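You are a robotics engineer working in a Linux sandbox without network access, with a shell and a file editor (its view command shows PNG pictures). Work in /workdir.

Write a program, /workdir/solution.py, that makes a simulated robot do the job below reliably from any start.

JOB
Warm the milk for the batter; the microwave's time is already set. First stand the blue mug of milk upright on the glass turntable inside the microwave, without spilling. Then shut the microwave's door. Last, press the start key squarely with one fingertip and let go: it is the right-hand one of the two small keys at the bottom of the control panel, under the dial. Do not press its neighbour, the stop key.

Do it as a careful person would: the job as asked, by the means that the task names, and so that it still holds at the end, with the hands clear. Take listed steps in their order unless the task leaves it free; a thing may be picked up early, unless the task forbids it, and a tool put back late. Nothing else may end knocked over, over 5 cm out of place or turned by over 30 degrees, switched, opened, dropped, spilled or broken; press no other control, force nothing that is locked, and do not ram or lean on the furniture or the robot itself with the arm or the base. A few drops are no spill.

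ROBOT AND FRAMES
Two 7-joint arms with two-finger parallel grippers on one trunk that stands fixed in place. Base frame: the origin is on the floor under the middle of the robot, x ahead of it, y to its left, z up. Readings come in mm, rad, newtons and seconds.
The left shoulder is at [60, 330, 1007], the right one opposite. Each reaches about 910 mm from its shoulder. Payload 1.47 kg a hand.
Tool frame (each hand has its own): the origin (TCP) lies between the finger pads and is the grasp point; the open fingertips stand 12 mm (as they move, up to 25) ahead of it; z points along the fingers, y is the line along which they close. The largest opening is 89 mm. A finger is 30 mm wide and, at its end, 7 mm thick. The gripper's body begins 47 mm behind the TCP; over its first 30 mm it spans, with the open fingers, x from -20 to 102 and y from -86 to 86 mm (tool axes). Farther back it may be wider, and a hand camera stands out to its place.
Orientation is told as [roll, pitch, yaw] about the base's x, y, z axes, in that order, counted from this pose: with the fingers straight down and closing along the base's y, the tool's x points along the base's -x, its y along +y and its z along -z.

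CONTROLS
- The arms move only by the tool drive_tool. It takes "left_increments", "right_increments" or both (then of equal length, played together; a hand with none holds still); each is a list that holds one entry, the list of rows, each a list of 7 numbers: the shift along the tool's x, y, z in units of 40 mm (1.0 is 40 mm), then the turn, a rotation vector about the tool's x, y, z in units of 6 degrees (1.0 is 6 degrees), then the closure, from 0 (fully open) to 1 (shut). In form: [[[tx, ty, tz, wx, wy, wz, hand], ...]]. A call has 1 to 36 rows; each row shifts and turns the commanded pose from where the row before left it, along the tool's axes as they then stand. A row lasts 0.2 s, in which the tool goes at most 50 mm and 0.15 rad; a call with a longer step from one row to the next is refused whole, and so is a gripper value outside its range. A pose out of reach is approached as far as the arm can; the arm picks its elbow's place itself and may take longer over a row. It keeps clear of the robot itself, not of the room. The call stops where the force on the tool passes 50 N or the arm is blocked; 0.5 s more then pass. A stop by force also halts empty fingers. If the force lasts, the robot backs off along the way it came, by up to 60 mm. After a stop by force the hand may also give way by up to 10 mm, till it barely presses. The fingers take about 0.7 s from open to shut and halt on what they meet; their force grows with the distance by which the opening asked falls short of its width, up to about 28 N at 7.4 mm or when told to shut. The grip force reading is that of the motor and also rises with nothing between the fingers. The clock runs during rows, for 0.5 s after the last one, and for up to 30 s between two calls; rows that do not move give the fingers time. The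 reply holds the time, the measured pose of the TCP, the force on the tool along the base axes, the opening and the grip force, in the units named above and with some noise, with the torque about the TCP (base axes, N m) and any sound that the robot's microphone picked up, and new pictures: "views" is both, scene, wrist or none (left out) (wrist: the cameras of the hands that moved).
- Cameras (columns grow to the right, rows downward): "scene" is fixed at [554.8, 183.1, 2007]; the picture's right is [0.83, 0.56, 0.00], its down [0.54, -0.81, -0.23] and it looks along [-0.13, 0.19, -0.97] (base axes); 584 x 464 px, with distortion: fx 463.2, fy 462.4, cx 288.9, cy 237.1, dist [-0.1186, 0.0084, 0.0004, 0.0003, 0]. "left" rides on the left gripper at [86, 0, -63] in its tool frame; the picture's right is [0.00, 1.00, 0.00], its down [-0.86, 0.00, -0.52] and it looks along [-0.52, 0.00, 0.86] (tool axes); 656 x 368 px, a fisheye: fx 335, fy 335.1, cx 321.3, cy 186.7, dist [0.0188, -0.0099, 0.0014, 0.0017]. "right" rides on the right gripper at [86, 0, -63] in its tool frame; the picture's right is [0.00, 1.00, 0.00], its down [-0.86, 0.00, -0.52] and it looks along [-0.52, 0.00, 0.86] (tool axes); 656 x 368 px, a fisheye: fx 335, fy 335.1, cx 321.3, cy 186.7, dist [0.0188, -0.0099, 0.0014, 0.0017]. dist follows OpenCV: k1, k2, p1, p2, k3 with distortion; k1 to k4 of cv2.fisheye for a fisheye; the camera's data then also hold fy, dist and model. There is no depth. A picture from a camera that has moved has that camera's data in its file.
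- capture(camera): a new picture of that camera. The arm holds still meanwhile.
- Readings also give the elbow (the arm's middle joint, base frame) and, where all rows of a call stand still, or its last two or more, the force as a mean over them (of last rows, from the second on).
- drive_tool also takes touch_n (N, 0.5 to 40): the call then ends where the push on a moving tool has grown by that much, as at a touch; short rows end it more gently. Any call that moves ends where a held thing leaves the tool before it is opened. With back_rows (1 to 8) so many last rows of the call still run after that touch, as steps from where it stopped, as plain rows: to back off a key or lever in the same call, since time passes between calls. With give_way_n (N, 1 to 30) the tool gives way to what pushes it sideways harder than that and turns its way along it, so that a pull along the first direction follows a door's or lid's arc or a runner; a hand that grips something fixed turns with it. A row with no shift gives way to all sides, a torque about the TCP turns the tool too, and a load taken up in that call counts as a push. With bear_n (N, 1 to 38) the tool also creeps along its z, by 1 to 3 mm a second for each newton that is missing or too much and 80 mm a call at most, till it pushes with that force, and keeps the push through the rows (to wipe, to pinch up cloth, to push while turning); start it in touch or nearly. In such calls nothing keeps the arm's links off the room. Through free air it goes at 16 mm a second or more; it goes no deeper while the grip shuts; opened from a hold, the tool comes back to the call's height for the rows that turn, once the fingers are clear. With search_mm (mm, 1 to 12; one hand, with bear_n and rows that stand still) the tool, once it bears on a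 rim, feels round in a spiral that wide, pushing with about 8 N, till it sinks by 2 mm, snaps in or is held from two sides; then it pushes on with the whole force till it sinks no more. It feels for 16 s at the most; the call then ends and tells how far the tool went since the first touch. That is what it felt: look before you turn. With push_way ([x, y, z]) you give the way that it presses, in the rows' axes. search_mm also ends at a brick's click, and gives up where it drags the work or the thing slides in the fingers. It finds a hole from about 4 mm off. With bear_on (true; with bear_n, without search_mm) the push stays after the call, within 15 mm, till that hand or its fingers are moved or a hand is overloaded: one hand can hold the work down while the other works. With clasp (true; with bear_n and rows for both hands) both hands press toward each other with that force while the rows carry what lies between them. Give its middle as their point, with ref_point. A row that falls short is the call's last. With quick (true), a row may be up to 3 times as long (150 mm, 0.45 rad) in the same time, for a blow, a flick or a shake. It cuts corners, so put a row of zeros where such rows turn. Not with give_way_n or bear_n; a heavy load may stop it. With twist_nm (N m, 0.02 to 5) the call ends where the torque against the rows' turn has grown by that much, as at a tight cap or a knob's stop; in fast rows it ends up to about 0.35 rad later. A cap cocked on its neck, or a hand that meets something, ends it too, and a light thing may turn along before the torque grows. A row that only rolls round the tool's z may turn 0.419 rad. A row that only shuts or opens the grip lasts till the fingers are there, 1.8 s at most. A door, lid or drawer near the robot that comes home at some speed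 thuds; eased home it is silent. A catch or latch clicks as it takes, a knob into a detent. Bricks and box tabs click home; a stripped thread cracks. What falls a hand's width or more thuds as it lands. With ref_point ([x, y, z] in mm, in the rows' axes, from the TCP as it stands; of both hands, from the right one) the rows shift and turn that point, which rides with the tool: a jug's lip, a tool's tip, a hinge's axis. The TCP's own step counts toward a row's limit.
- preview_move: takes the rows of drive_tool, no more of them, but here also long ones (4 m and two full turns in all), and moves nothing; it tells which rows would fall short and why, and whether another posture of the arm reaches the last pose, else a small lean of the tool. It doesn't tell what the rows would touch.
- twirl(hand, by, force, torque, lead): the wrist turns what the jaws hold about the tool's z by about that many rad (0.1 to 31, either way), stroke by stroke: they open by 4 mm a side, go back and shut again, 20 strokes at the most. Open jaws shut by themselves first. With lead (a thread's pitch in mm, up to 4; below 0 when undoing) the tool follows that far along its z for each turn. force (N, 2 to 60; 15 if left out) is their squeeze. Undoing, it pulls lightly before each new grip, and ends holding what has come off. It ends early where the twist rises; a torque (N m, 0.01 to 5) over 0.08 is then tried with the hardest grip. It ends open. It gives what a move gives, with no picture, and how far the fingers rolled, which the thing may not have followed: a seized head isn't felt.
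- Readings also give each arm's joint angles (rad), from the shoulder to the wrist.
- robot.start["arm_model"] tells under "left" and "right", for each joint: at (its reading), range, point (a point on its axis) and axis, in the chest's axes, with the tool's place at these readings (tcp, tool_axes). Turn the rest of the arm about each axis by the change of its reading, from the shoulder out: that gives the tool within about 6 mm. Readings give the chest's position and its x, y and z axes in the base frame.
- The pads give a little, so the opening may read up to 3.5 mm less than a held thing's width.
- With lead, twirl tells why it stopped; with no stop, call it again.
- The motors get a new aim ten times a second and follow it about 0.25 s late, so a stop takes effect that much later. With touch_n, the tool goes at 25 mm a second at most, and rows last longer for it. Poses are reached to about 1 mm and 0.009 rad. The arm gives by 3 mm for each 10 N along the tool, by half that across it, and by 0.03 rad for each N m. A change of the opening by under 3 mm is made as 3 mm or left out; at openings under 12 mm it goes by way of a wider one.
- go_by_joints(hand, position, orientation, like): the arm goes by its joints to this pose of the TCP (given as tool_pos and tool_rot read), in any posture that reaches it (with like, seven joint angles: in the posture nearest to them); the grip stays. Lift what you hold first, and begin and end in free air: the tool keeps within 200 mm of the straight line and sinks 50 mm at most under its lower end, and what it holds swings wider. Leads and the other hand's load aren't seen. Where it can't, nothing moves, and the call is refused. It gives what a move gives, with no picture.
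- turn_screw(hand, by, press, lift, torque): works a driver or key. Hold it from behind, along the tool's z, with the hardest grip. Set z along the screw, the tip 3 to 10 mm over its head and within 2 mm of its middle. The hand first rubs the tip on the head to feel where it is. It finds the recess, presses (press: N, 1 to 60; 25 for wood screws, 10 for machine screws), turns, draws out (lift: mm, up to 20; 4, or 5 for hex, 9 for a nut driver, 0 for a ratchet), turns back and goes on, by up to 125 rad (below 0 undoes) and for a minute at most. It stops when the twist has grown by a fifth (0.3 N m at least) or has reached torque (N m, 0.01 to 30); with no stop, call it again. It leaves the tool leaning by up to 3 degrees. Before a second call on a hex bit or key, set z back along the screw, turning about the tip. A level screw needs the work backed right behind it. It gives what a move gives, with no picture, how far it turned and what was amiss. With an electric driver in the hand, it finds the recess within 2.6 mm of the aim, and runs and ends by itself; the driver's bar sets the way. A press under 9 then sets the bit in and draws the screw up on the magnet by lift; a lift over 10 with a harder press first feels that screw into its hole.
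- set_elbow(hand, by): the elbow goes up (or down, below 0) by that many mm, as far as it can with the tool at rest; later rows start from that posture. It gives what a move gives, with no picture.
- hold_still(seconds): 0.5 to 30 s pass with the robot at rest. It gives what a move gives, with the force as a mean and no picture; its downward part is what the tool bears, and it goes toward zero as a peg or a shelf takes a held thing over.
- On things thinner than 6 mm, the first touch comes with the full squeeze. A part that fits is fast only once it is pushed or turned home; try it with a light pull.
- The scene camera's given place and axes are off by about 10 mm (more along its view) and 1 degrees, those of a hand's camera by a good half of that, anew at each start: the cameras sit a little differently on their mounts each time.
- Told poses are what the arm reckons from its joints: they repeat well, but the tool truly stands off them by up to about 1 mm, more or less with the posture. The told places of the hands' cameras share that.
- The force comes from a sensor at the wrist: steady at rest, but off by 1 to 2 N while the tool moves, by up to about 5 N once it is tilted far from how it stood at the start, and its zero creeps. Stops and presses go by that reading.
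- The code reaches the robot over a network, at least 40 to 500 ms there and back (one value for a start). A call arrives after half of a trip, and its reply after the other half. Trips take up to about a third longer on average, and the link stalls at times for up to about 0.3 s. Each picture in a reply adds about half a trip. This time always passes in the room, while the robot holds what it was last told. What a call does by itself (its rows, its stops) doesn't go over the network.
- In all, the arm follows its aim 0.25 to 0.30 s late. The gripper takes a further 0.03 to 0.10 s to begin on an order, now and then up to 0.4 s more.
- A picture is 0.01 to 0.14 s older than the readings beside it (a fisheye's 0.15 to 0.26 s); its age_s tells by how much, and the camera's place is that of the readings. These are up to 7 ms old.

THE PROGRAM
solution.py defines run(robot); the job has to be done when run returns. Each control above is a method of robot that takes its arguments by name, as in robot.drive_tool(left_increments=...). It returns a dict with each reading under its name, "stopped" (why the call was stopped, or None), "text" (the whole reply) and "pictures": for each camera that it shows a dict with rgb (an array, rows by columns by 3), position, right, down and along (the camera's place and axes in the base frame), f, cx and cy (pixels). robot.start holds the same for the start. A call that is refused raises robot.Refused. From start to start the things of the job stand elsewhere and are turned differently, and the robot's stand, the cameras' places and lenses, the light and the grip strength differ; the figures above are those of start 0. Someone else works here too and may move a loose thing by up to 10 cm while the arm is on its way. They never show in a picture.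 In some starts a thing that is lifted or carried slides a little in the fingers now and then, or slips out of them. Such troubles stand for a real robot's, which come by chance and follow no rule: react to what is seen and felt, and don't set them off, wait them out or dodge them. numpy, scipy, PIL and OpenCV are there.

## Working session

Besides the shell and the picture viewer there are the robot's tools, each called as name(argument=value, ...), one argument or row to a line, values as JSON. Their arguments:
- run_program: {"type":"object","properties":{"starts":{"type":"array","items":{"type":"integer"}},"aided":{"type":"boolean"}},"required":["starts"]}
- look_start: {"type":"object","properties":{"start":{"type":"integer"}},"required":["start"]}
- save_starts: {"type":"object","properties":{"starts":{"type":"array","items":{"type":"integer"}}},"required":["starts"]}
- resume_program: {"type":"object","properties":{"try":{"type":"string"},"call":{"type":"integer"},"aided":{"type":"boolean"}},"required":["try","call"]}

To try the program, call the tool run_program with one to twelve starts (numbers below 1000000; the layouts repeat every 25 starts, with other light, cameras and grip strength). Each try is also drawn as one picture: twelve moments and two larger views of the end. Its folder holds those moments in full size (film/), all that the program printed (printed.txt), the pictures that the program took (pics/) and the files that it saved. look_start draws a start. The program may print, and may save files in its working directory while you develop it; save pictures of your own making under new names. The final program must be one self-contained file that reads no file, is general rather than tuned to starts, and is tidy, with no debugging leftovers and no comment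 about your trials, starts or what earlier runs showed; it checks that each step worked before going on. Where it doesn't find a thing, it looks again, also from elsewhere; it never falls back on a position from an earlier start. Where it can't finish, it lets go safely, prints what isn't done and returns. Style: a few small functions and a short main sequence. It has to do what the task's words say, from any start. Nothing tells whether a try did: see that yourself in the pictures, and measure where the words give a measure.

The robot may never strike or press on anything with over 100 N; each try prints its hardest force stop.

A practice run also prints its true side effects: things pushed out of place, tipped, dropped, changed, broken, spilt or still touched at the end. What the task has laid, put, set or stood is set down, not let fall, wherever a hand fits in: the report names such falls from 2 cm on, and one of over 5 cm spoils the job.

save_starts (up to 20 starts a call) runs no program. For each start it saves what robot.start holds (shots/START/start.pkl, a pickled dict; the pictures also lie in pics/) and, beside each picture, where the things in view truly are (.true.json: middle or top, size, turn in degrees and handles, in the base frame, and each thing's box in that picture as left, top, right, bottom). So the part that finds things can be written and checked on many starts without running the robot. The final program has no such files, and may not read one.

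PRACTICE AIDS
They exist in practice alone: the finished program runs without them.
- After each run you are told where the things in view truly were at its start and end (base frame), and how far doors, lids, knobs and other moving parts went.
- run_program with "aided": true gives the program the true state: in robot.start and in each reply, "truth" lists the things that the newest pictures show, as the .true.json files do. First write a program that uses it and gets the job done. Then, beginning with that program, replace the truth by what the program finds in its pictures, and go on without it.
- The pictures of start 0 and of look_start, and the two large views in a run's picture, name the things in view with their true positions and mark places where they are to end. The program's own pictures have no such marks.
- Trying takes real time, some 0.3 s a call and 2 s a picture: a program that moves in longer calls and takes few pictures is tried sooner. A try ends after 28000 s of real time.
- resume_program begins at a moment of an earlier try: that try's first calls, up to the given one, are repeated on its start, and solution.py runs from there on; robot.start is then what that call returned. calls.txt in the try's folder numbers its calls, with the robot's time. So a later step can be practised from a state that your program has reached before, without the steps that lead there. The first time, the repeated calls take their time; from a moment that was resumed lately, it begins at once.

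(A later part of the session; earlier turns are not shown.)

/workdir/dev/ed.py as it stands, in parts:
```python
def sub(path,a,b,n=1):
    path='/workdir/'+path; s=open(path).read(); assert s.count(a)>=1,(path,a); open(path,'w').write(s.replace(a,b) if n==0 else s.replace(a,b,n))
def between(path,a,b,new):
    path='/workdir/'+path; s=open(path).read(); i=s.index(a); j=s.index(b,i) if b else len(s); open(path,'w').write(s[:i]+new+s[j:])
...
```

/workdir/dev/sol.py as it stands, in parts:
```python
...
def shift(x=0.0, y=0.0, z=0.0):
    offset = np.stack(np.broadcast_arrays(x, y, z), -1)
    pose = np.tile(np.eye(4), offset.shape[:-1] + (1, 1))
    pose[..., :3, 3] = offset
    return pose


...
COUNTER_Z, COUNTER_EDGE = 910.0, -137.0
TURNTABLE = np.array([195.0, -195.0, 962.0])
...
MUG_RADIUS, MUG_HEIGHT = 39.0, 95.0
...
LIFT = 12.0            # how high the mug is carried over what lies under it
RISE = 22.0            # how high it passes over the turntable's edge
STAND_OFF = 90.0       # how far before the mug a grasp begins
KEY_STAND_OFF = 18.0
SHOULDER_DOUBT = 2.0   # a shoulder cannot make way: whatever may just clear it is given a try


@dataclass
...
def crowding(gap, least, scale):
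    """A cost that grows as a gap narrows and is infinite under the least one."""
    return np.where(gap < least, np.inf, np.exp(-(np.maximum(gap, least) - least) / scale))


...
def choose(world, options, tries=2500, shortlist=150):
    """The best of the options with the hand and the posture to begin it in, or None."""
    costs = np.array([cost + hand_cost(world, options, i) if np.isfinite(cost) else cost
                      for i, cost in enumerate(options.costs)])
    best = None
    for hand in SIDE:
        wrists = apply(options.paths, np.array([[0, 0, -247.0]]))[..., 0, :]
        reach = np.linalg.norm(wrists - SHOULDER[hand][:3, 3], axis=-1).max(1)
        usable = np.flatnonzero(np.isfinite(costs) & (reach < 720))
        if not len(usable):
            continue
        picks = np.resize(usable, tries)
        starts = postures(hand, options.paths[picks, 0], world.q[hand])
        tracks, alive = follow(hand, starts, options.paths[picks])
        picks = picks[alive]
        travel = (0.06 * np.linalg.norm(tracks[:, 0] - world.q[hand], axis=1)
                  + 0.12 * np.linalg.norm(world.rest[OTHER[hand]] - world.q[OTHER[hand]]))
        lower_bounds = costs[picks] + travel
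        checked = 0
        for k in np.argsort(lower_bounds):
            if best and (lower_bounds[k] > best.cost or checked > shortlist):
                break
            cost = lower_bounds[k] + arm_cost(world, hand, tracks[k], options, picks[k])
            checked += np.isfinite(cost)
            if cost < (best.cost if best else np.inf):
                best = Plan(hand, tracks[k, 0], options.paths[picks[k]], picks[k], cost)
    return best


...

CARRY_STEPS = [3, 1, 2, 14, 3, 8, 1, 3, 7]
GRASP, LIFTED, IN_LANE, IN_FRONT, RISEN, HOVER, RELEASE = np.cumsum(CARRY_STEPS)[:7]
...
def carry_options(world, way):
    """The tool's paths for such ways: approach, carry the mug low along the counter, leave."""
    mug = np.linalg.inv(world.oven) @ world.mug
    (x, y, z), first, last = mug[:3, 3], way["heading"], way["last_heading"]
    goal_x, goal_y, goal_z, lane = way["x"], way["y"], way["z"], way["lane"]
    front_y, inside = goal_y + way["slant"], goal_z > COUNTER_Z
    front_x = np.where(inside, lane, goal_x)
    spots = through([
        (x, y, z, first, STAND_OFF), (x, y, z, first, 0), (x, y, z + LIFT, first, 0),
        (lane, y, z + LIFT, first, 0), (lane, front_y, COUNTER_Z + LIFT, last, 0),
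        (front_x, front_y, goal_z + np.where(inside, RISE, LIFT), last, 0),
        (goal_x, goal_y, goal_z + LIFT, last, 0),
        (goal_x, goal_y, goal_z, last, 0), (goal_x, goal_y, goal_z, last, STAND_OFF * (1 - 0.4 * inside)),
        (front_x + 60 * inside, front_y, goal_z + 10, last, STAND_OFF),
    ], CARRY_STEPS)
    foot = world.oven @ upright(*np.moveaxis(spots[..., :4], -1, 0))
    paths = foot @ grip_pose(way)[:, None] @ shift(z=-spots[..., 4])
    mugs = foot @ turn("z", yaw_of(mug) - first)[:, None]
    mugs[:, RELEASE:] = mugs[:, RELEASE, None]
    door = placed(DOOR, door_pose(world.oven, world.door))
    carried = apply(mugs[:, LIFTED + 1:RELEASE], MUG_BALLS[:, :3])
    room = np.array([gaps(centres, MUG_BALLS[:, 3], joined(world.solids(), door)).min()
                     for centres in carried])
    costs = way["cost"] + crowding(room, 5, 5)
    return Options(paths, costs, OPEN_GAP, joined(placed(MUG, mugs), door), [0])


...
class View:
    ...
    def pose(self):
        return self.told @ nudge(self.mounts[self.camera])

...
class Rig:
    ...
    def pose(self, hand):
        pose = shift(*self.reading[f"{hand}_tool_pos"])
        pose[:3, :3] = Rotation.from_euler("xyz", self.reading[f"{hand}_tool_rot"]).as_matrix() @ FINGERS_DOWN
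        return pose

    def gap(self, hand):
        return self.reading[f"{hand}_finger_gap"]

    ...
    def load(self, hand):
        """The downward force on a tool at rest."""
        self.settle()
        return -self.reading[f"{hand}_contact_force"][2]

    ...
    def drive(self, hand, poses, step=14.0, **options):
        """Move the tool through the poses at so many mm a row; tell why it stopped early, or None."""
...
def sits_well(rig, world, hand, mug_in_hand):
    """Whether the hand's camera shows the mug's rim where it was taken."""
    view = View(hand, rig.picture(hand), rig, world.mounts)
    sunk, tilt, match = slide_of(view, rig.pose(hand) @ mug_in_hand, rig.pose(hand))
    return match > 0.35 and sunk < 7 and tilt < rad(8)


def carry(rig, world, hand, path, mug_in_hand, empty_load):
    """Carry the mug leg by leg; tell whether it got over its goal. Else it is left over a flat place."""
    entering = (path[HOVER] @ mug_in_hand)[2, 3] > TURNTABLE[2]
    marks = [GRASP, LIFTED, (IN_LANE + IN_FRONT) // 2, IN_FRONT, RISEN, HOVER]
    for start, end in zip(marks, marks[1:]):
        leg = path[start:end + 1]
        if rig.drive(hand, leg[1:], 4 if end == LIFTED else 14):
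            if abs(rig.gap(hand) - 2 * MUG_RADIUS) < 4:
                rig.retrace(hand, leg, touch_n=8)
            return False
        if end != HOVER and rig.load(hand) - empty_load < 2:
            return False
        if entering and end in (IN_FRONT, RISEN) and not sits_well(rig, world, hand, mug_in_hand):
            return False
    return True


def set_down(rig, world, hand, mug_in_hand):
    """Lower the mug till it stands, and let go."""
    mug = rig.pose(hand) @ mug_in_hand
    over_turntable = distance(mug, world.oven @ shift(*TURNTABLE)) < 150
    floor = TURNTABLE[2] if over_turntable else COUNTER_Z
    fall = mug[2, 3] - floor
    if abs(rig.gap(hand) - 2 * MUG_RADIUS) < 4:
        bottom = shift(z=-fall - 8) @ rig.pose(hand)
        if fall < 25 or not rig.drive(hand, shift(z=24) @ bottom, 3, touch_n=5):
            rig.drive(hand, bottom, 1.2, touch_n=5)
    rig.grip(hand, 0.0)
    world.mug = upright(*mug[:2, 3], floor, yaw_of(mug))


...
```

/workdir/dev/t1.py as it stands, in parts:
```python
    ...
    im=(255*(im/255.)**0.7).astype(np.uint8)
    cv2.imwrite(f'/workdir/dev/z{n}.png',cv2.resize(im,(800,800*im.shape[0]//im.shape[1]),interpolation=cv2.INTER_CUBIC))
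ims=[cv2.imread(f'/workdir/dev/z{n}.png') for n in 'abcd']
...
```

```bash
cd /workdir; sed -n 48,75p src/20_plan.py; cat src/30_vision.py
```

```text
    index: int
    cost: float


def crowding(gap, least, scale):
    """A cost that grows as a gap narrows and is infinite under the least one."""
    return np.where(gap < least, np.inf, np.exp(-(np.maximum(gap, least) - least) / scale))


def arm_room(hand, q, gap, solids, other_q):
    """The narrowest gap of an arm's links to the solids, and of the arm to the robot itself."""
    centres, radii = arm_balls(hand, q, gap)
    rank = np.r_[LINK_OF_BALL, np.full(len(radii) - len(LINK_RADII), 7)]
    room = gaps(centres[..., rank < 7, :], LINK_RADII, solids).min(-1)
    room = np.where(room.min(-1) > -SHOULDER_DOUBT, room[..., LINK_OF_BALL > 0].min(-1), 0)
    bulky = radii > 10
    centres, radii, rank = centres[..., bulky, :], radii[bulky], rank[bulky]
    others = arm_balls(OTHER[hand], other_q)
    to_other = ball_gaps(centres, radii, others[0][others[1] > 10], others[1][others[1] > 10])
    to_self = ball_gaps(centres, radii, centres, radii)[..., rank[:, None] - rank >= 3]
    return room, np.minimum(to_other.min((-1, -2)) - 25, to_self.min(-1) + 10)


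def hand_cost(world, options, index):
    """How crowded the hand is along one of the paths."""
    path, fingers, palm = options.paths[index], finger_balls(options.gap), palm_balls(options.gap)
    solids = joined(options.movers[index], world.solids())
    finger_room = gaps(apply(path, fingers[:, :3]), fingers[:, 3], solids).min((0, 1))


# ---------------------------------------------------------------- seeing

PLAIN, DARK, BRIGHT, WARM, UNSURE, BLUE = range(6)
BRIGHTNESS = np.array([1, 0, 2, 2, np.nan, 0])
OVEN_LOOKS = np.array([
    box((31, 385), (-485.6, 1.5), (924.5, 1197.5)),      # body
    box((1.5, 31), (-485.6, -376.5), (924.5, 1197.5)),   # control panel
    box((30.8, 31), (-376.5, -8.7), (932, 1186.6)),      # frame of the mouth
    box((30.7, 31), (-366, -23.5), (948.5, 1174.5)),     # seam inside the frame
    box((30.6, 31), (-363.5, -26), (951, 1172)),         # lit mouth
    box((COUNTER_EDGE, 440), (-1100, 20), (909.8, COUNTER_Z)),
    box((5, 450), (-1150, -590), (909, 1270)),           # mixer and paper towel
    box((-200, 450), (-2000, -1080), (909, 912)),        # sink
    box((1.5, 385), (-485.6, 1.5), (909, 910.1)),        # shadow under the oven
])
OVEN_SHADES = [DARK, DARK, BRIGHT, DARK, WARM, BRIGHT, UNSURE, UNSURE, UNSURE]
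FINGER_LOOKS = np.array([box((-14.8, 14.8), side * np.array([44.9, 52.4]), (-20, 10.1)) for side in (1, -1)]
                        + [box((-20, 20), side * np.array([44, 65]), (-40, -4)) for side in (1, -1)])
FINGER_SHADES = [DARK, DARK, UNSURE, UNSURE]
MUG_LOOKS = np.array([
    cylinder(0, 0, (0, MUG_HEIGHT - 0.5), MUG_RADIUS),
    cylinder(0, 0, (94, MUG_HEIGHT), 37.3),              # white inside
    box((39, 68), (-6, 6), (76, 86)), box((65, 76), (-6, 6), (42, 80)), box((39, 68), (-6, 6), (22, 42)),
])
MUG_SHADES = [BLUE, BRIGHT, BLUE, BLUE, BLUE]
RIM_RADIUS, RIM_HEIGHT = 38.0, 96.0
MOUNT_PLAY = {"scene": np.array([7, 7, 14, 0.012, 0.012, 0.012]),
              "left": np.array([4, 4, 9, 0.008, 0.008, 0.008]),
              "right": np.array([4, 4, 9, 0.008, 0.008, 0.008])}


def unit(vectors):
    return vectors / np.linalg.norm(vectors, axis=-1, keepdims=True)


def nudge(numbers):
    """The pose that shifts by the first three numbers and turns by the last three."""
    pose = shift(*np.moveaxis(numbers[..., :3], -1, 0))
    pose[..., :3, :3] = Rotation.from_rotvec(numbers[..., 3:]).as_matrix()
    return pose


def cast(eye, rays, solids, shades):
    """The shade of the first solid that each ray meets."""
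    solids = np.moveaxis(solids.astype(np.float32)[..., None], -2, 0)
    dx, dy, dz = np.moveaxis(rays.astype(np.float32)[..., None, :, :], -1, 0)
    x, y, z = (np.float32(eye[k]) - solids[k] for k in range(3))
    cos, sin, radius = np.cos(solids[6]), np.sin(solids[6]), solids[7]
    near, far = 0, np.inf
    with np.errstate(all="ignore"):
        for start, way, half in ((cos * x + sin * y, cos * dx + sin * dy, solids[3] + radius),
                                 (cos * y - sin * x, cos * dy - sin * dx, solids[4] + radius),
                                 (z, dz, solids[5])):
            middle, half = -start / way, half / abs(way)
            near, far = np.maximum(near, middle - half), np.minimum(far, middle + half)
        if radius.any():
            flat = dx * dx + dy * dy
            middle = -(x * dx + y * dy) / flat
            half = np.where(radius > 0, np.sqrt(radius ** 2 * flat - (x * dy - y * dx) ** 2) / flat, np.inf)
            near, far = np.maximum(near, middle - half), np.minimum(far, middle + half)
    near = np.where(near < far, near, np.inf)
    return np.where(np.isfinite(near.min(-2)), np.array(shades)[near.argmin(-2)], PLAIN)


def sample(image, pixels):
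    return map_coordinates(image, [pixels[..., 1], pixels[..., 0]], order=1, cval=np.nan)


class View:
    """A picture with its camera's pose, and what of it the robot's own body leaves clear."""

    def __init__(self, camera, picture, rig, mounts):
        self.camera, self.mounts, self.dist = camera, mounts, np.array(picture["dist"], float)
        self.fisheye = picture["model"] == "fisheye"
        self.lens = np.array([[picture["f"], 0, picture["cx"]], [0, picture["fy"], picture["cy"]], [0, 0, 1]])
        self.told = np.eye(4)
        self.told[:3] = np.column_stack([picture[key] for key in ("right", "down", "along", "position")])
        self.open_hand = rig.pose(camera) if camera in SIDE and rig.gap(camera) > OPEN_GAP - 2 else None
        red, green, blue = np.moveaxis(cv2.GaussianBlur(picture["rgb"].astype(np.float32), (0, 0), 0.8), 2, 0)
        grey = (red + green + blue) / 3
        self.grey = grey / max(np.percentile(grey, 90), 1)
        self.blue, self.warm = (tint - np.median(tint) for tint in
                                (np.log((blue + 20) / (green + 20)), np.log((red + 20) / (blue + 20))))
        self.white = np.log(self.grey + 0.15) - 2 * self.blue
        self.clear = self.clear_of_robot(rig)
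        self.screens = np.zeros((0, 8))     # the door and the mug, in the oven's frame
        self.agreement = 0.0                # the share of the oven's edges that lie where they should

    @property
    def pose(self):
        return self.told @ nudge(self.mounts[self.camera])

    def project(self, points, pose=None):
        pose = self.pose if pose is None else pose
        x, y, z = np.moveaxis((points - pose[:3, 3]) @ pose[:3, :3], -1, 0)
        k, off_axis = self.dist, np.hypot(x, y) + 1e-9
        if self.fisheye:
            angle = np.minimum(np.arctan2(off_axis, z), 1.5)
            scale = angle * np.polyval([*k[::-1], 1], angle ** 2) / off_axis
            u, v = x * scale, y * scale
        else:
            x, y = x / np.maximum(z, off_axis / 1.3), y / np.maximum(z, off_axis / 1.3)
            r2 = x * x + y * y
            scale = np.polyval([k[4], k[1], k[0], 1], r2) + 2 * k[2] * y + 2 * k[3] * x
            u, v = x * scale + k[3] * r2, y * scale + k[2] * r2
        return np.stack([u, v], -1) * np.diag(self.lens)[:2] + self.lens[:2, 2]

    def rays(self, pixels):
        undistort = cv2.fisheye.undistortPoints if self.fisheye else cv2.undistortPoints
        flat = undistort(pixels.reshape(-1, 1, 2).astype(float), self.lens, self.dist)[:, 0]
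        return unit(np.c_[flat, np.ones(len(flat))]) @ self.pose[:3, :3].T

    def grid(self, spacing):
        rows, columns = self.grey.shape
        return np.stack(np.meshgrid(np.arange(spacing / 2, columns - 1, spacing),
                                    np.arange(spacing / 2, rows - 1, spacing)), -1)

    def clear_of_robot(self, rig):
        pixels, eye = self.grid(4), self.pose[:3, 3]
        rays = self.rays(pixels)
        trunk = TRUNK[gaps(eye[None], np.zeros(1), TRUNK)[0] > 30]      # the camera may sit in the head
        clear = cast(eye, rays, trunk, [DARK] * len(trunk)) == PLAIN
        for hand in SIDE:
            centres, radii = arm_balls(hand, rig.q[hand], rig.gap(hand))
            distances = np.linalg.norm(centres - eye, axis=1)
            sines = (radii + 6 + distances / 60) / distances
            seen = sines < 0.8
            clear &= (rays @ unit(centres - eye)[seen].T < np.sqrt(1 - sines[seen] ** 2)).all(1)
        return cv2.resize(np.float32(clear).reshape(pixels.shape[:2]), self.grey.shape[::-1])

    def evidence(self, spacing):
        """Rays through clear pixels, and how much each pixel speaks for each shade."""
        pixels = self.grid(spacing).reshape(-1, 2)
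        clear = sample(self.clear, pixels) > 0.5
        grey, warm = sample(self.grey, pixels), sample(self.warm, pixels)
        ramp = lambda values, levels: np.interp(values, levels[::2], levels[1::2])
        table = np.zeros((len(BRIGHTNESS), len(pixels)))
        table[DARK] = ramp(grey, (0.3, 1, 0.55, -1.5))
        table[BRIGHT] = ramp(grey, (0.35, -1.5, 0.7, 0.7))
        table[WARM] = np.minimum(ramp(warm, (0.05, -1, 0.3, 3)), ramp(grey, (0.2, -1.5, 0.45, 3)))
        return self.rays(pixels)[clear], table[:, clear] * spacing ** 2 / self.grey.size


def best_fit(score, guesses, spread, rounds=9):
    """The row of numbers with the highest score, sought ever closer round the best guesses."""
    for scale in 0.62 ** np.arange(rounds):
        scores = np.concatenate([score(some) for some in np.array_split(guesses, len(guesses) // 30 + 1)])
        best = guesses[np.argsort(-scores)[:12]]
        guesses = np.repeat(best, 14, 0)
        guesses = np.vstack([best, guesses + scale * RNG.normal(0, spread, guesses.shape)])
    return best[0], scores.max()


def oven_scorer(views, spacing):
    """A function that tells how well ovens with their doors at given angles match the views."""
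    evidence = [(view.pose[:3, 3], *view.evidence(spacing)) for view in views]

    def score(ovens, doors):
        solids = joined(placed(OVEN_LOOKS, ovens), placed(DOOR[:1], door_pose(ovens, doors)))
        return sum(table[cast(eye, rays, solids, OVEN_SHADES + [DARK]), np.arange(len(rays))].sum(-1)
                   for eye, rays, table in evidence)

    return score


def search_oven(views):
    """The oven's pose and its door's angle, roughly, wherever it faces the robot."""
    score = oven_scorer(views, 18)
    ovens = lambda rows: upright(rows[..., 0], rows[..., 1], 0, rows[..., 2]) @ shift(-100, 240)
    guesses = RNG.uniform((300, -900, -1.4, 1.2), (1100, 900, 1.4, 1.9), (5000, 4))
    row, _ = best_fit(lambda rows: score(ovens(rows), rows[:, 3]), guesses, (40, 40, 0.12, 0.15))
    return ovens(row), row[3]


def door_angle(views, oven, expected):
    """How far the door stands open; where the views leave a doubt, the expected angle decides."""
    angles = rad(np.arange(0, 125, 0.5))
    score = oven_scorer(views, 6)
    scores = np.concatenate([score(oven, some) for some in np.array_split(angles, 25)])
    return angles[(scores - 0.03 * np.minimum(abs(angles - expected), 0.3)).argmax()]


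def box_edges(solids, spacing):
    """Points along the edges of unturned boxes, and the edges' directions."""
    points, ways = [], []
    for solid in solids:
        for way, a, b in (np.roll(np.eye(3), k, 1) for k in range(3)):
            length = solid[3:6] @ way
            along = np.arange(spacing / 2 - length, length - spacing / 2, spacing)[:, None] * way
            points += [solid[:3] + solid[3:6] * corner + along for corner in (a + b, a - b, b - a, -a - b)]
            ways += [np.tile(way, (4 * len(along), 1))]
    return np.vstack(points), np.vstack(ways)


def match_edges(view, frame, edges, solids, shades, reach, masked):
    """The edges' points that part two shades, where the view has them, their normals and search ranges."""
    points, ways = edges
    pose = np.linalg.inv(frame) @ view.pose
    sight = points - pose[:3, 3]
    aside = 0.1 * unit(np.cross(ways, sight))
    before, beyond = (BRIGHTNESS[cast(pose[:3, 3], sight + side * aside, solids, shades)] for side in (-1, 1))
    pixels = view.project(points, pose)
    in_view = sample(view.clear, pixels) > (0.99 if masked else -1)
    usable = np.flatnonzero((abs(beyond - before) > 0) & in_view)
    usable = usable[np.unique(pixels[usable] // 7, axis=0, return_index=True)[1]]
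    points, pixels = points[usable], pixels[usable]
    along = unit(view.project(points + ways[usable], pose) - pixels)
    brighter = view.project(points + aside[usable] * np.sign(beyond - before)[usable, None], pose) - pixels
    normals = unit(brighter - along * (brighter * along).sum(1, keepdims=True))
    ranges = np.clip(reach * view.lens[0, 0] / np.linalg.norm(sight[usable], axis=1), 2 + reach / 5, 30)
    shares = np.linspace(-1, 1, 61)
    tried = pixels[:, None] + shares[:, None] * (ranges[:, None] * normals)[:, None]
    rises = np.nan_to_num(np.mean([sample(view.grey, tried + (k * along + normals)[:, None])
                                   - sample(view.grey, tried + (k * along - normals)[:, None])
                                   for k in (-2, 0, 2)], 0))
    found = tried[np.arange(len(tried)), (rises * (1 - 0.5 * shares ** 2)).argmax(1)]
    found[rises.max(1) < 0.03] = np.nan
    return points, found, normals, ranges


OVEN_EDGES, FINGER_EDGES = box_edges(OVEN_LOOKS[[0, 1, 2, 4, 5]], 4), box_edges(FINGER_LOOKS[:2], 1.5)


def match_fingers(view, reach):
    return match_edges(view, view.open_hand, FINGER_EDGES, FINGER_LOOKS, FINGER_SHADES, reach, False)


def seat_camera(views):
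    """Shift a hand camera's mount to where the open fingers stand out best in its views."""
    view, grey = views[-1], np.mean([view.grey for view in views], 0)
    points, _, normals, _ = match_fingers(view, 1)
    points, place = apply(view.open_hand, points), view.mounts[view.camera][:3]

    def score(offsets):
        pixels = view.project(points - (offsets @ view.pose[:3, :3].T)[:, None])
        rises = [sample(grey, pixels + k * normals) - sample(grey, pixels - k * normals) for k in (1.5, 4)]
        return np.clip(np.nan_to_num(rises), -0.1, 0.1).mean((0, 2))

    place += best_fit(score, RNG.normal(-place, MOUNT_PLAY[view.camera][:3], (3000, 3)), (1, 1, 2), 4)[0]


def fit_oven(views, oven, mounts, reaches):
    """Fit the oven's pose and the cameras' mounts to edges, sought within ever fewer mm.

    Also tells for each view what share of the oven's edges lie where they should.
    """
    play = np.concatenate([MOUNT_PLAY[camera] for camera in mounts])
    moved = lambda numbers: oven @ upright(numbers[0], numbers[1], 0, numbers[2] / 300)

    def misses(numbers):
        mounts.update(zip(mounts, (numbers[3:] * play).reshape(-1, 6)))
        return [((view.project(apply(moved(numbers) if frame is None else frame, points)) - found)
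                 * normals).sum(1) / ranges for view, frame, points, found, normals, ranges in matches]

    def costs(numbers):
        ratios = np.nan_to_num(np.concatenate(misses(numbers))) / 0.3
        return np.r_[0.4 * np.sign(ratios) * np.sqrt(np.log1p(ratios ** 2)), numbers[:3] / 200, numbers[3:]]

    with_fingers = [view for view in views if view.open_hand is not None]
    for camera in sorted({view.camera for view in with_fingers}):
        seat_camera([view for view in with_fingers if view.camera == camera])
    for reach in reaches:
        matches = [(view, None, *match_edges(view, oven, OVEN_EDGES, joined(OVEN_LOOKS, view.screens),
                                             OVEN_SHADES + [UNSURE] * len(view.screens), reach, True))
                   for view in views]
        matches += [(view, view.open_hand, *match_fingers(view, min(reach / 2, 3))) for view in with_fingers]
        start = np.r_[0, 0, 0, np.concatenate(list(mounts.values())) / play]
        numbers = least_squares(costs, start, max_nfev=8).x
        shares = [(abs(some) < 0.6).sum() / max(len(some), 15) for some in misses(numbers)[:len(views)]]
        oven = moved(numbers)
    return oven, shares


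def screens(oven, door, mug):
    """The door and the mug in the oven's frame, grown by as much as they may be misjudged."""
    solids = [placed(DOOR, door_pose(np.eye(4), door)) + [0, 0, 0, 8, 8, 4, 0, 0]]
    if mug is not None:
        solids.append(placed(np.array([cylinder(0, 0, (0, MUG_HEIGHT + 8), 60)]), np.linalg.inv(oven) @ mug))
    return joined(*solids)


def blue_match(view, mugs, spacing, under_lamp=False):
    """How well the blue in a view agrees with mugs at these poses, from -1 to 1."""
    eye = view.pose[:3, 3]
    middles = mugs[:, :3, 3] + [0, 0, MUG_HEIGHT / 2]
    across = unit(np.cross(middles - eye, view.pose[:3, 1]))
    down = unit(np.cross(middles - eye, across))
    a, b = np.mgrid[-90:90:spacing, -90:90:spacing].reshape(2, -1, 1)
    near = np.hypot(a, b)[:, 0] < 90
    points = middles[:, None] + a[near] * across[:, None] + b[near] * down[:, None]
    pixels = view.project(points)
    clear = sample(view.clear, pixels) > 0.5
    seen = np.clip(np.nan_to_num(sample(view.blue, pixels)), -1 if under_lamp else 0.02, 0.2)
    expected = cast(eye, points - eye, placed(MUG_LOOKS, mugs), MUG_SHADES) == BLUE
    count = clear.sum(1, keepdims=True) + 1
    seen, expected = (clear * (values - (clear * values).sum(1, keepdims=True) / count)
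                      for values in (seen, expected))
    spread = np.sqrt(((seen ** 2).mean(1) + 0.0004) * ((expected ** 2).mean(1) + 0.02))
    return (seen * expected).mean(1) / spread


def rim_match(view, mugs, width):
    """How clearly the white rims of mugs at these poses stand out in a view, from -1 to 1."""
    angles = np.linspace(0, 2 * np.pi, 60, endpoint=False)
    circle = np.c_[np.cos(angles), np.sin(angles), 0 * angles]
    rims = mugs @ shift(z=RIM_HEIGHT)
    inner, outer = (sample(view.white, view.project(apply(rims, circle * (RIM_RADIUS + side * width))))
                    for side in (-1, 1))
    return np.clip(np.nan_to_num(inner - outer) / 0.4, -1, 1).mean(1)


def refine_mug(view, mug, under_lamp=False):
    """The best place of a standing mug near a guess, and its match, up to 2."""
    mugs = lambda rows: mug @ shift(*rows.T)
    width = np.linalg.norm(view.pose[:3, 3] - mug[:3, 3]) / 250
    score = lambda rows: blue_match(view, mugs(rows), 4, under_lamp) + rim_match(view, mugs(rows), width)
    row, match = best_fit(score, RNG.normal(0, 7, (200, 2)), 3, 5)
    return mugs(row), match


def search_mug(view, oven, under_lamp):
    """The pose of the mug on the counter, or else in the oven, and its match, up to 2."""
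    floor = TURNTABLE[2] if under_lamp else COUNTER_Z
    low, high = ((30, -345), (345, -45)) if under_lamp else ((COUNTER_EDGE, -1300), (120, 20))
    mugs = lambda rows: oven @ upright(rows[..., 0], rows[..., 1], floor, rows[..., 2])
    spots = RNG.uniform(low, high, (4000, 2))
    pixels = view.project(apply(oven, np.c_[spots, floor + RNG.uniform(30, 90, len(spots))]))
    blueness = np.nan_to_num(sample(view.blue, pixels), nan=-1) - (sample(view.clear, pixels) < 0.5)
    spots = np.repeat(spots[np.argsort(-blueness)[:100]], 25, 0)
    guesses = np.c_[RNG.normal(spots, 30), RNG.uniform(-np.pi, np.pi, len(spots))]
    row, _ = best_fit(lambda rows: blue_match(view, mugs(rows), 9, under_lamp), guesses, (14, 14, 1.2), 5)
    turned = refine_mug(view, mugs(row), under_lamp)[0] @ turn("z", rad(np.arange(0, 360, 2)))
    return refine_mug(view, turned[blue_match(view, turned, 3, under_lamp).argmax()], under_lamp)


def slide_of(view, mug, tool):
    """How far a held mug's rim has sunk and how far it has tilted from a pose, and the rim's match."""
    grip = upright(*(mug[:3, 3] + [0, 0, RIM_HEIGHT]), yaw_of(tool @ turn("z", np.pi / 2)))
    mugs = lambda rows: grip @ shift(*rows[:, :3].T) @ turn("x", rows[:, 3]) @ shift(z=-RIM_HEIGHT)
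    guesses = RNG.uniform((-4, -12, -30, -0.3), (4, 12, 8, 0.3), (9000, 4))
    row, _ = best_fit(lambda rows: rim_match(view, mugs(rows), 1.2), guesses, (2, 2, 3, 0.06), 4)
    row, match = best_fit(lambda rows: rim_match(view, mugs(rows), 0.6), row[None], (1, 1, 1, 0.02), 6)
    return -row[2], abs(row[3]), match


def display_patch(view, oven):
    """The clock on the control panel, seen head on and scaled to unit length."""
    points = CLOCK + np.mgrid[0:1, -39:39, -17:18].reshape(3, -1).T
    patch = np.nan_to_num(sample(view.grey, view.project(apply(oven, points))))
    return (patch - patch.mean()) / (np.linalg.norm(patch - patch.mean()) + 1e-9)
```

```bash
cd /workdir; cat dev/trace.py dev/probe4.py dev/build.sh dev/ed.py dev/brief.sh dev/peek.py; ls runs | tail -20
```

```text
import pickle, time, traceback
np.set_printoptions(precision=1,suppress=True,linewidth=170)
LOG=[]; OUT=[]; TRUTH={}; NOW=[0]
def say(*a): OUT.append('%d %.0fs '%(len(LOG)-1,NOW[0])+' '.join(str(x) for x in a))
class Spy:
    def __init__(s,r): s.r=r; s.start=r.start; s.Refused=r.Refused; s.take(r.start); LOG.append(('start','',{},r.start))
    def take(s,rep):
        for t in rep.get('truth',[]): TRUTH[t['name']]=t
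        NOW[0]=rep.get('t',NOW[0])
    def __getattr__(s,n):
        def f(**k):
            try: rep=getattr(s.r,n)(**k)
            except s.Refused as e: say('REFUSED',n,str(e)[:150]); raise
            s.take(rep); LOG.append((n,'',k,rep))
            if 't' in rep and n!='capture':
                extra=[l[:90] for l in rep['text'].split('\n') if not l.startswith(('left_','right_','chest','head pan','t:','right joints allow','left joints allow','stops so far','hardest press')) and 'as much as was asked' not in l]
                if extra: say(n[:5],extra)
            return rep
        return f
def oven_err(w):
    if 'microwave start button' not in TRUTH or 'microwave door' not in TRUTH: return ''
    p=np.array(TRUTH['microwave door']['pivot'][:2]); d=np.array(TRUTH['microwave start button']['centre'][:2])-p
    d=np.linalg.inv(upright(*p,0,np.arctan2(d[1],d[0])-np.arctan2(-453.4,-1.2)))@w.oven
    return np.r_[(apply(d,np.array([[0,-240,0.]]))[0]-[0,-240,0])[:2],np.degrees(yaw_of(d))]
def mug_err(w):
    if 'mug' not in TRUTH or w.mug is None: return None if w.mug is None else (np.linalg.inv(w.oven)@w.mug)[:3,3]
    m=TRUTH['mug']; t=upright(m['centre'][0],m['centre'][1],m['foot_top_z'][0],rad(m['yaw']))@shift(-19)
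    return np.r_[(w.mug-t)[:3,3],np.degrees(wrap(yaw_of(w.mug)-yaw_of(t)))]
def traced(name,tell):
    f=globals()[name]
    def g(*a,**k):
        r=f(*a,**k); t=tell(r,*a)
        if t is not None: say(name,*t)
        return r
    globals()[name]=g
traced('find_oven',lambda w,rig:(oven_err(w),'door %.1f'%np.degrees(w.door)))
traced('see',lambda v,rig,w,c:(c,'%.2f'%v.agreement,oven_err(w)))
traced('search_mug',lambda r,*a:('%.2f'%r[1],))
traced('guess_mug',lambda r,w,v:(r,mug_err(w)))
traced('inspect_mug',lambda r,rig,w:(r,mug_err(w)))
traced('choose',lambda p,*a:('None',) if p is None else None)
def why(w,h,o,i):
    tr,al=follow(h,w.q[h][None],o.paths[[i]],JOINT_RESERVE); t2,a2=follow(h,w.q[h][None],o.paths[[i]],3)
    if not len(a2): return ('NO','lost')
    rooms=arm_room(h,t2[0],o.gap,joined(o.movers[i],w.solids()),w.rest[OTHER[h]])
    return ('NO',len(al),'%.1f %.1f'%(o.costs[i],hand_cost(w,o,i)),np.array([r.min() for r in rooms]),100*np.minimum(t2[0]-JOINT_LOW,JOINT_HIGH-t2[0]).min(0))
traced('still_fits',lambda r,*a:None if r else why(*a))
traced('plan_carry',lambda r,w,k:(r[0].hand,'%.2f'%r[0].cost,{k:round(float(v[0]),2) for k,v in r[1].items() if k in('pitch','roll','heading','last_heading','x','y','depth')}))
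traced('aim_at_mug',lambda r,rig,w,*a:(r is not None,mug_err(w)))
traced('slide_of',lambda r,*a:('%.1f %.1f %.2f'%(r[0],np.degrees(r[1]),r[2]),))
traced('carry',lambda r,rig,w,h,p,m,e:(r,'gap',rig.gap(h),'load %.1f'%(-rig.reading[h+'_contact_force'][2]-e)))
traced('set_down',lambda r,rig,w,h,m:('z %.1f'%((rig.pose(h)@m)[2,3]),))
traced('push_home',lambda r,rig,w,h,s:(r,'%.1f'%distance(rig.pose(h),s)))
traced('push_door',lambda r,rig,w,a:(r,'%.0f -> %.1f'%(np.degrees(a),np.degrees(w.door))))
PATCH=[]
traced('display_patch',lambda r,*a:(PATCH.append(r),('%.3f'%(PATCH[-1]@PATCH[-2]),) if len(PATCH)%2==0 else None)[1])
traced('press_key',lambda r,*a:(r,))
_travel=Rig.travel
def travel(s,w,h,goal):
    n=len(LOG); r=_travel(s,w,h,goal); d=abs(s.q[h]-goal).max()
    if not r or d>.3 or len(LOG)-n>20: say('travel',h,r,'dq %.2f'%d,'calls',len(LOG)-n)
    return r
Rig.travel=travel
_run=run
def run(robot):
    t=time.process_time()
    try: _run(Spy(robot))
    except Exception: traceback.print_exc(); say('CRASH',traceback.format_exc()[-600:]); print(OUT[-1])
    finally:
        say('end cpu %.0f'%(time.process_time()-t))
        pickle.dump(LOG,open('log.pkl','wb')); open('trace.txt','w').write('\n'.join(OUT)+'\n')


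def run(robot):
    rig=Rig(robot); h='left'; rig.closure[h]=1.0; out=[]
    def tell(tag,r=None):
        R=rig.reading
        m=[(t['centre'],t.get('tilt'),t.get('foot_top_z')) for t in robot.capture(camera='left').get('truth',[]) if t['name']=='mug']
        out.append(f"{tag} t {R['t']} {R[h+'_tool_pos']} F {R[h+'_contact_force']} gap {rig.gap(h)} {r and r[:70]} {m}")
    tell('start')
    way=np.array([np.cos(rad(7)),np.sin(rad(7)),-0.036])
    goal=shift(*(255*way))@rig.pose(h)
    for k in range(1):
        r=rig.drive(h,goal,5,touch_n=3); tell('in',r)
    for k in range(3):
        rig.settle(); tell('wait')
    print('\n'.join(out))
#!/bin/bash
# build.sh [extra files]: concatenates src into dev/sol.py and solution.py
cd /workdir; cat src/*.py > dev/sol.py; cat dev/sol.py "$@" > solution.py
def sub(path,a,b,n=1):
    path='/workdir/'+path; s=open(path).read(); assert s.count(a)>=1,(path,a); open(path,'w').write(s.replace(a,b) if n==0 else s.replace(a,b,n))
def between(path,a,b,new):
    path='/workdir/'+path; s=open(path).read(); i=s.index(a); j=s.index(b,i) if b else len(s); open(path,'w').write(s[:i]+new+s[j:])
M,P,V,R,N='src/10_model.py','src/20_plan.py','src/30_vision.py','src/40_rig.py','src/50_main.py'
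#!/bin/bash
for d in "$@"; do echo -n "== ${d##*start}: "; grep -v " see \|search_mug\|choose None\|find_oven\|end cpu\|heard: click'\]" $d/trace.txt | sed "s/'//g; s/  */ /g; s/ {pitch: \([0-9.]*\).*}/ p\1/" | cut -d' ' -f3- | tail -n +2 | grep -v "inspect_mug True\|aim_at_mug True\|press_key True" | tr '\n' ';' | cut -c1-1100; echo; done
import pickle
def run(robot):
    open("peek.txt","w").write(robot.start["text"]+"\n---\n"+robot.hold_still(seconds=0.5)["text"])
    pickle.dump(robot.start, open("start.pkl","wb"))
    robot.capture(camera="left"); robot.capture(camera="scene")
038_start7022
038_start7023
039_start7024
039_start7025
039_start7026
039_start7027
039_start7028
039_start7029
039_start7030
039_start7031
039_start7032
039_start7033
039_start7034
039_start7035
040_start7027
041_start7027
042_start7027
043_start7027
044_start7030
045_start7030
```

```bash
cd /workdir; for r in 040 041 042 043; do echo == $r; cat runs/${r}_start7027/printed.txt | cut -c1-260 | head -20; done; ls runs/045_start7030; cat runs/045_start7030/printed.txt | head; dev/brief.sh runs/045_start7030 runs/044_start7030
```

```text
== 040
== 041
== 042
== 043
start t 206.1 [589.8, 255.1, 1045.6] F [1.6, 0.2, -3.1] gap 77.2 None [([606.0, 241.0, 1031.0], 0, [983.0, 1079.0])]
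in t 211.3 [671.7, 264.0, 1045.0] F [1.7, -0.2, 1.2] gap 77.9 stopped in row 21 (left hand): the force on the tool changed by as muc [([662.0, 254.0, 957.0], 0, [910.0, 1005.0])]
wait t 212.7 [672.2, 264.6, 1043.8] F [1.6, 0.2, 1.0] gap 0.0 None [([662.0, 254.0, 957.0], 0, [910.0, 1005.0])]
wait t 214.0 [672.2, 264.6, 1043.7] F [1.6, 0.2, 1.1] gap 0.0 None [([662.0, 254.0, 957.0], 0, [910.0, 1005.0])]
wait t 215.4 [672.2, 264.6, 1043.8] F [1.7, 0.1, 1.1] gap 0.0 None [([662.0, 254.0, 957.0], 0, [910.0, 1005.0])]
calls.txt
film
film.png
peek.txt
pics
printed.txt
solution.py
start.pkl
== 7030: 
== 7030: plan_carry right 3.36 p0.31;slide_of 0.8 1.6 0.88;slide_of 0.6 1.5 0.86;carry True gap 77.5 load 4.4;set_down z 962.6;push_door False 45 -> 45.0;push_home True 5.5;push_door True 0 -> 0.0;display_patch 0.846;
grep: runs/045_start7030/trace.txt: No such file or directory
```

```bash
cd /workdir; grep -h -B1 -A6 "left the tool\|carry False" runs/*/trace.txt | cut -c1-200 | head -80
```

```text
105 258s slide_of -1.1 1.0 0.82
106 261s drive ['stopped in row 9 (left hand): the held thing left the tool; the commanded pose is now the ']
106 261s carry False gap 19.9 load 0.8
107 263s set_down z 981.3
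112 272s see left 0.99 [ 1.3 -1.6  0.1]
112 272s search_mug 1.57
112 272s inspect_mug True [0.9 0.7 0.  0.1]
112 272s plan_carry left 1.53 {'pitch': 0.24, 'roll': 0.0, 'depth': 39.49, 'heading': 0.35, 'last_heading': 0.26, 'x': 181.38, 'y': -192.67}
118 288s see left 0.97 [ 1.3 -1.6  0.1]
--
39 86s aim_at_mug True [-1.4 -0.2  0.   2. ]
46 105s carry False gap 78.0 load -3.1
48 109s set_down z 924.1
54 118s see right 0.98 [ 1.5 -0.7  0.1]
54 118s search_mug 1.55
54 118s inspect_mug True [-0.8 -0.9  0.  -1.8]
54 118s plan_carry left 3.73 {'pitch': 0.25, 'roll': 0.0, 'depth': 28.5, 'heading': -1.36, 'last_heading': 0.55, 'x': -52.96, 'y': -238.76}
72 163s see left 0.65 [ 1.6 -0.8  0.1]
72 163s aim_at_mug True [-1.  -0.8  0.  -1.8]
79 182s carry False gap 79.2 load -3.6
81 186s set_down z 923.4
91 203s see left 0.99 [ 1.3 -1.   0.1]
91 203s search_mug 1.71
91 203s inspect_mug True [ 0.  -1.8  0.  -2. ]
91 203s plan_carry left 2.14 {'pitch': 0.19, 'roll': 0.0, 'depth': 37.43, 'heading': -0.51, 'last_heading': 0.14, 'x': 170.97, 'y': -206.41}
102 224s see left 0.99 [ 1.4 -1.   0.1]
--
73 168s hold_ ['head pan, tilt: [0.405, 0.754]']
73 168s carry False gap 78.5 load -2.8
74 169s drive ['head pan, tilt: [0.405, 0.754]']
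75 171s drive ['head pan, tilt: [0.405, 0.754]']
75 171s set_down z 922.4
76 175s drive ['head pan, tilt: [0.405, 0.754]']
77 177s drive ['head pan, tilt: [0.405, 0.754]']
78 179s drive ['head pan, tilt: [0.405, 0.754]']
--
80 168s aim_at_mug True [ 0.9  0.9  0.  -2.7]
89 186s carry False gap 77.5 load -3.0
91 190s set_down z 923.9
97 199s see right 0.98 [ 0.9 -0.6  0.2]
97 199s search_mug 1.63
97 199s inspect_mug True [ 0.9  0.5  0.  -2.7]
97 199s plan_carry right 1.53 {'pitch': 0.12, 'roll': 0.0, 'depth': 30.22, 'heading': 0.16, 'last_heading': -0.08, 'x': 188.73, 'y': -207.94}
103 210s see right 0.98 [ 0.8 -0.6  0.2]
```

```bash
cd /workdir; cat > dev/e2.py <<'EOF'
import sys; sys.path.insert(0,'/workdir/dev')
from ed import *
sub(P,'''RISE = 22.0            # how high it passes over the turntable's edge
''','''RISE = 20.0            # how high it passes over the turntable's edge
SILL = -10.0           # how near the oven it has come when it is that high
''')
sub(P,'''is given a try
''','''is given a try
TIGHT = 1000.0         # the cost of a gap too narrow to plan with, yet no reason to give up a plan
''')
between(P,'def crowding','def arm_room','''def crowding(gap, least, scale):
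    """A cost that grows as a gap narrows, is TIGHT just under the least one, and then infinite."""
    roomy = np.exp(-(np.maximum(gap, least) - least) / scale)
    return np.select([gap < least - 2.5, gap < least], [np.inf, TIGHT], roomy)


''')
sub(P,'if np.isfinite(cost) else cost','if cost < TIGHT else cost')
sub(P,'np.isfinite(costs) & (reach < 720)','(costs < TIGHT) & (reach < 720)')
sub(P,'checked += np.isfinite(cost)','checked += cost < TIGHT')
sub(P,'(best.cost if best else np.inf)','(best.cost if best else TIGHT)')
sub(P,'CARRY_STEPS = [3, 1, 2, 14, 3, 8, 1, 3, 7]','CARRY_STEPS = [3, 1, 2, 14, 4, 7, 1, 3, 7]')
sub(P,'''    front_y, inside = goal_y + way["slant"], goal_z > COUNTER_Z
    front_x = np.where(inside, lane, goal_x)
''','''    front_y, sill_y, inside = goal_y + way["slant"], goal_y + 0.75 * way["slant"], goal_z > COUNTER_Z
''')
sub(P,'(front_x, front_y, goal_z + np.where(inside, RISE, LIFT), last, 0)','(np.where(inside, SILL, goal_x), sill_y, goal_z + np.where(inside, RISE, LIFT), last, 0)')
sub(P,'(front_x + 60 * inside, front_y,','(np.where(inside, lane + 60, goal_x), front_y,')
between(N,'def carry(','def set_down','''def holds_mug(rig, hand):
    return abs(rig.gap(hand) - 2 * MUG_RADIUS) < 4


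def carry(rig, world, hand, path, mug_in_hand, empty_load):
    """Carry the mug leg by leg; tell whether it got over its goal. Else it is left over a flat place."""
    entering = (path[HOVER] @ mug_in_hand)[2, 3] > TURNTABLE[2]
    marks = [GRASP, LIFTED, (IN_LANE + IN_FRONT) // 2, IN_FRONT, RISEN, HOVER]
    for start, end in zip(marks, marks[1:]):
        if rig.drive(hand, path[start + 1:end + 1], 4 if end == LIFTED else 14):
            break
        if end == HOVER:
            return True
        if rig.load(hand) - empty_load < 2:
            break
        if entering and end >= IN_FRONT and not sits_well(rig, world, hand, mug_in_hand):
            break
    if entering and end > IN_FRONT and holds_mug(rig, hand):
        height = rig.pose(hand)[2, 3] - path[IN_FRONT, 2, 3]
        rig.drive(hand, shift(z=height) @ path[IN_FRONT], touch_n=8)
    return False


''')
sub(N,'    if abs(rig.gap(hand) - 2 * MUG_RADIUS) < 4:\n        bottom','    if holds_mug(rig, hand):\n        bottom')
sub(N,'            if abs(rig.gap(hand) - 2 * MUG_RADIUS) < 4:\n','            if holds_mug(rig, hand):\n')
EOF
python3 dev/e2.py; dev/build.sh dev/trace.py; awk 'length>110' dev/sol.py; cat dev/w6.py | head -50; grep -l "left the tool\|carry False" runs/*/trace.txt
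```

```text
import pickle,glob,numpy as np
from sol import *
np.set_printoptions(precision=2,suppress=True,linewidth=170)
D=[];B=[]
for f in sorted(glob.glob('../runs/0[23]*/log.pkl')):
    L=pickle.load(open(f,'rb')); ref={}
    for e in L:
        R=e[3]
        if e[0]!='hold_still': continue
        for h in SIDE:
            if abs(R[h+'_finger_gap']-78)<4:
                Rm=Rotation.from_euler('xyz',R[h+'_tool_rot']).as_matrix()@FINGERS_DOWN
                F=np.array(R[h+'_contact_force'])
                if h not in ref: ref[h]=(F@Rm,F)
                else: D.append(np.linalg.norm(F@Rm-ref[h][0])); B.append(np.linalg.norm(F-ref[h][1]))
            else: ref.pop(h,None)
print(len(D),np.percentile(D,[50,90,99,100]),np.percentile(B,[50,90,99,100]))
oven=upright(818,-545,0,rad(-44))@shift(-195,195)
mug=upright(259,-761,910,rad(66))@shift(-19); print((np.linalg.inv(oven)@mug)[:3,3])
w=World(oven,rad(100),mug,{h:np.array([0,-.9,0,1.7,0,-.5,0]) for h in SIDE},{},TRUNK,[],{})
w.rest={h:rest_posture(w,h) for h in SIDE}; w.q.update(w.rest)
for k in range(6):
    w.mug=mug; w.q.update(w.rest); plan,way=plan_carry(w,k); w.q[plan.hand]=plan.start; out=[]
    for j in range(8):
        w.mug=shift(2*np.cos(j*np.pi/4),2*np.sin(j*np.pi/4))@mug; o=carry_options(w,way)
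        tr,al=follow(plan.hand,w.q[plan.hand][None],o.paths,JOINT_RESERVE)
        out.append(''.join(c for c,v in zip('jmha',(len(al),np.isfinite(o.costs[0]),np.isfinite(hand_cost(w,o,0)),len(al) and np.isfinite(arm_cost(w,plan.hand,tr[0],o,0)))) if not v))
    print(plan.hand,round(plan.cost,2),way['z'],way['heading'],out)
runs/013_start10/trace.txt
runs/015_start121/trace.txt
runs/029_start2019/trace.txt
runs/032_start3014/trace.txt
```

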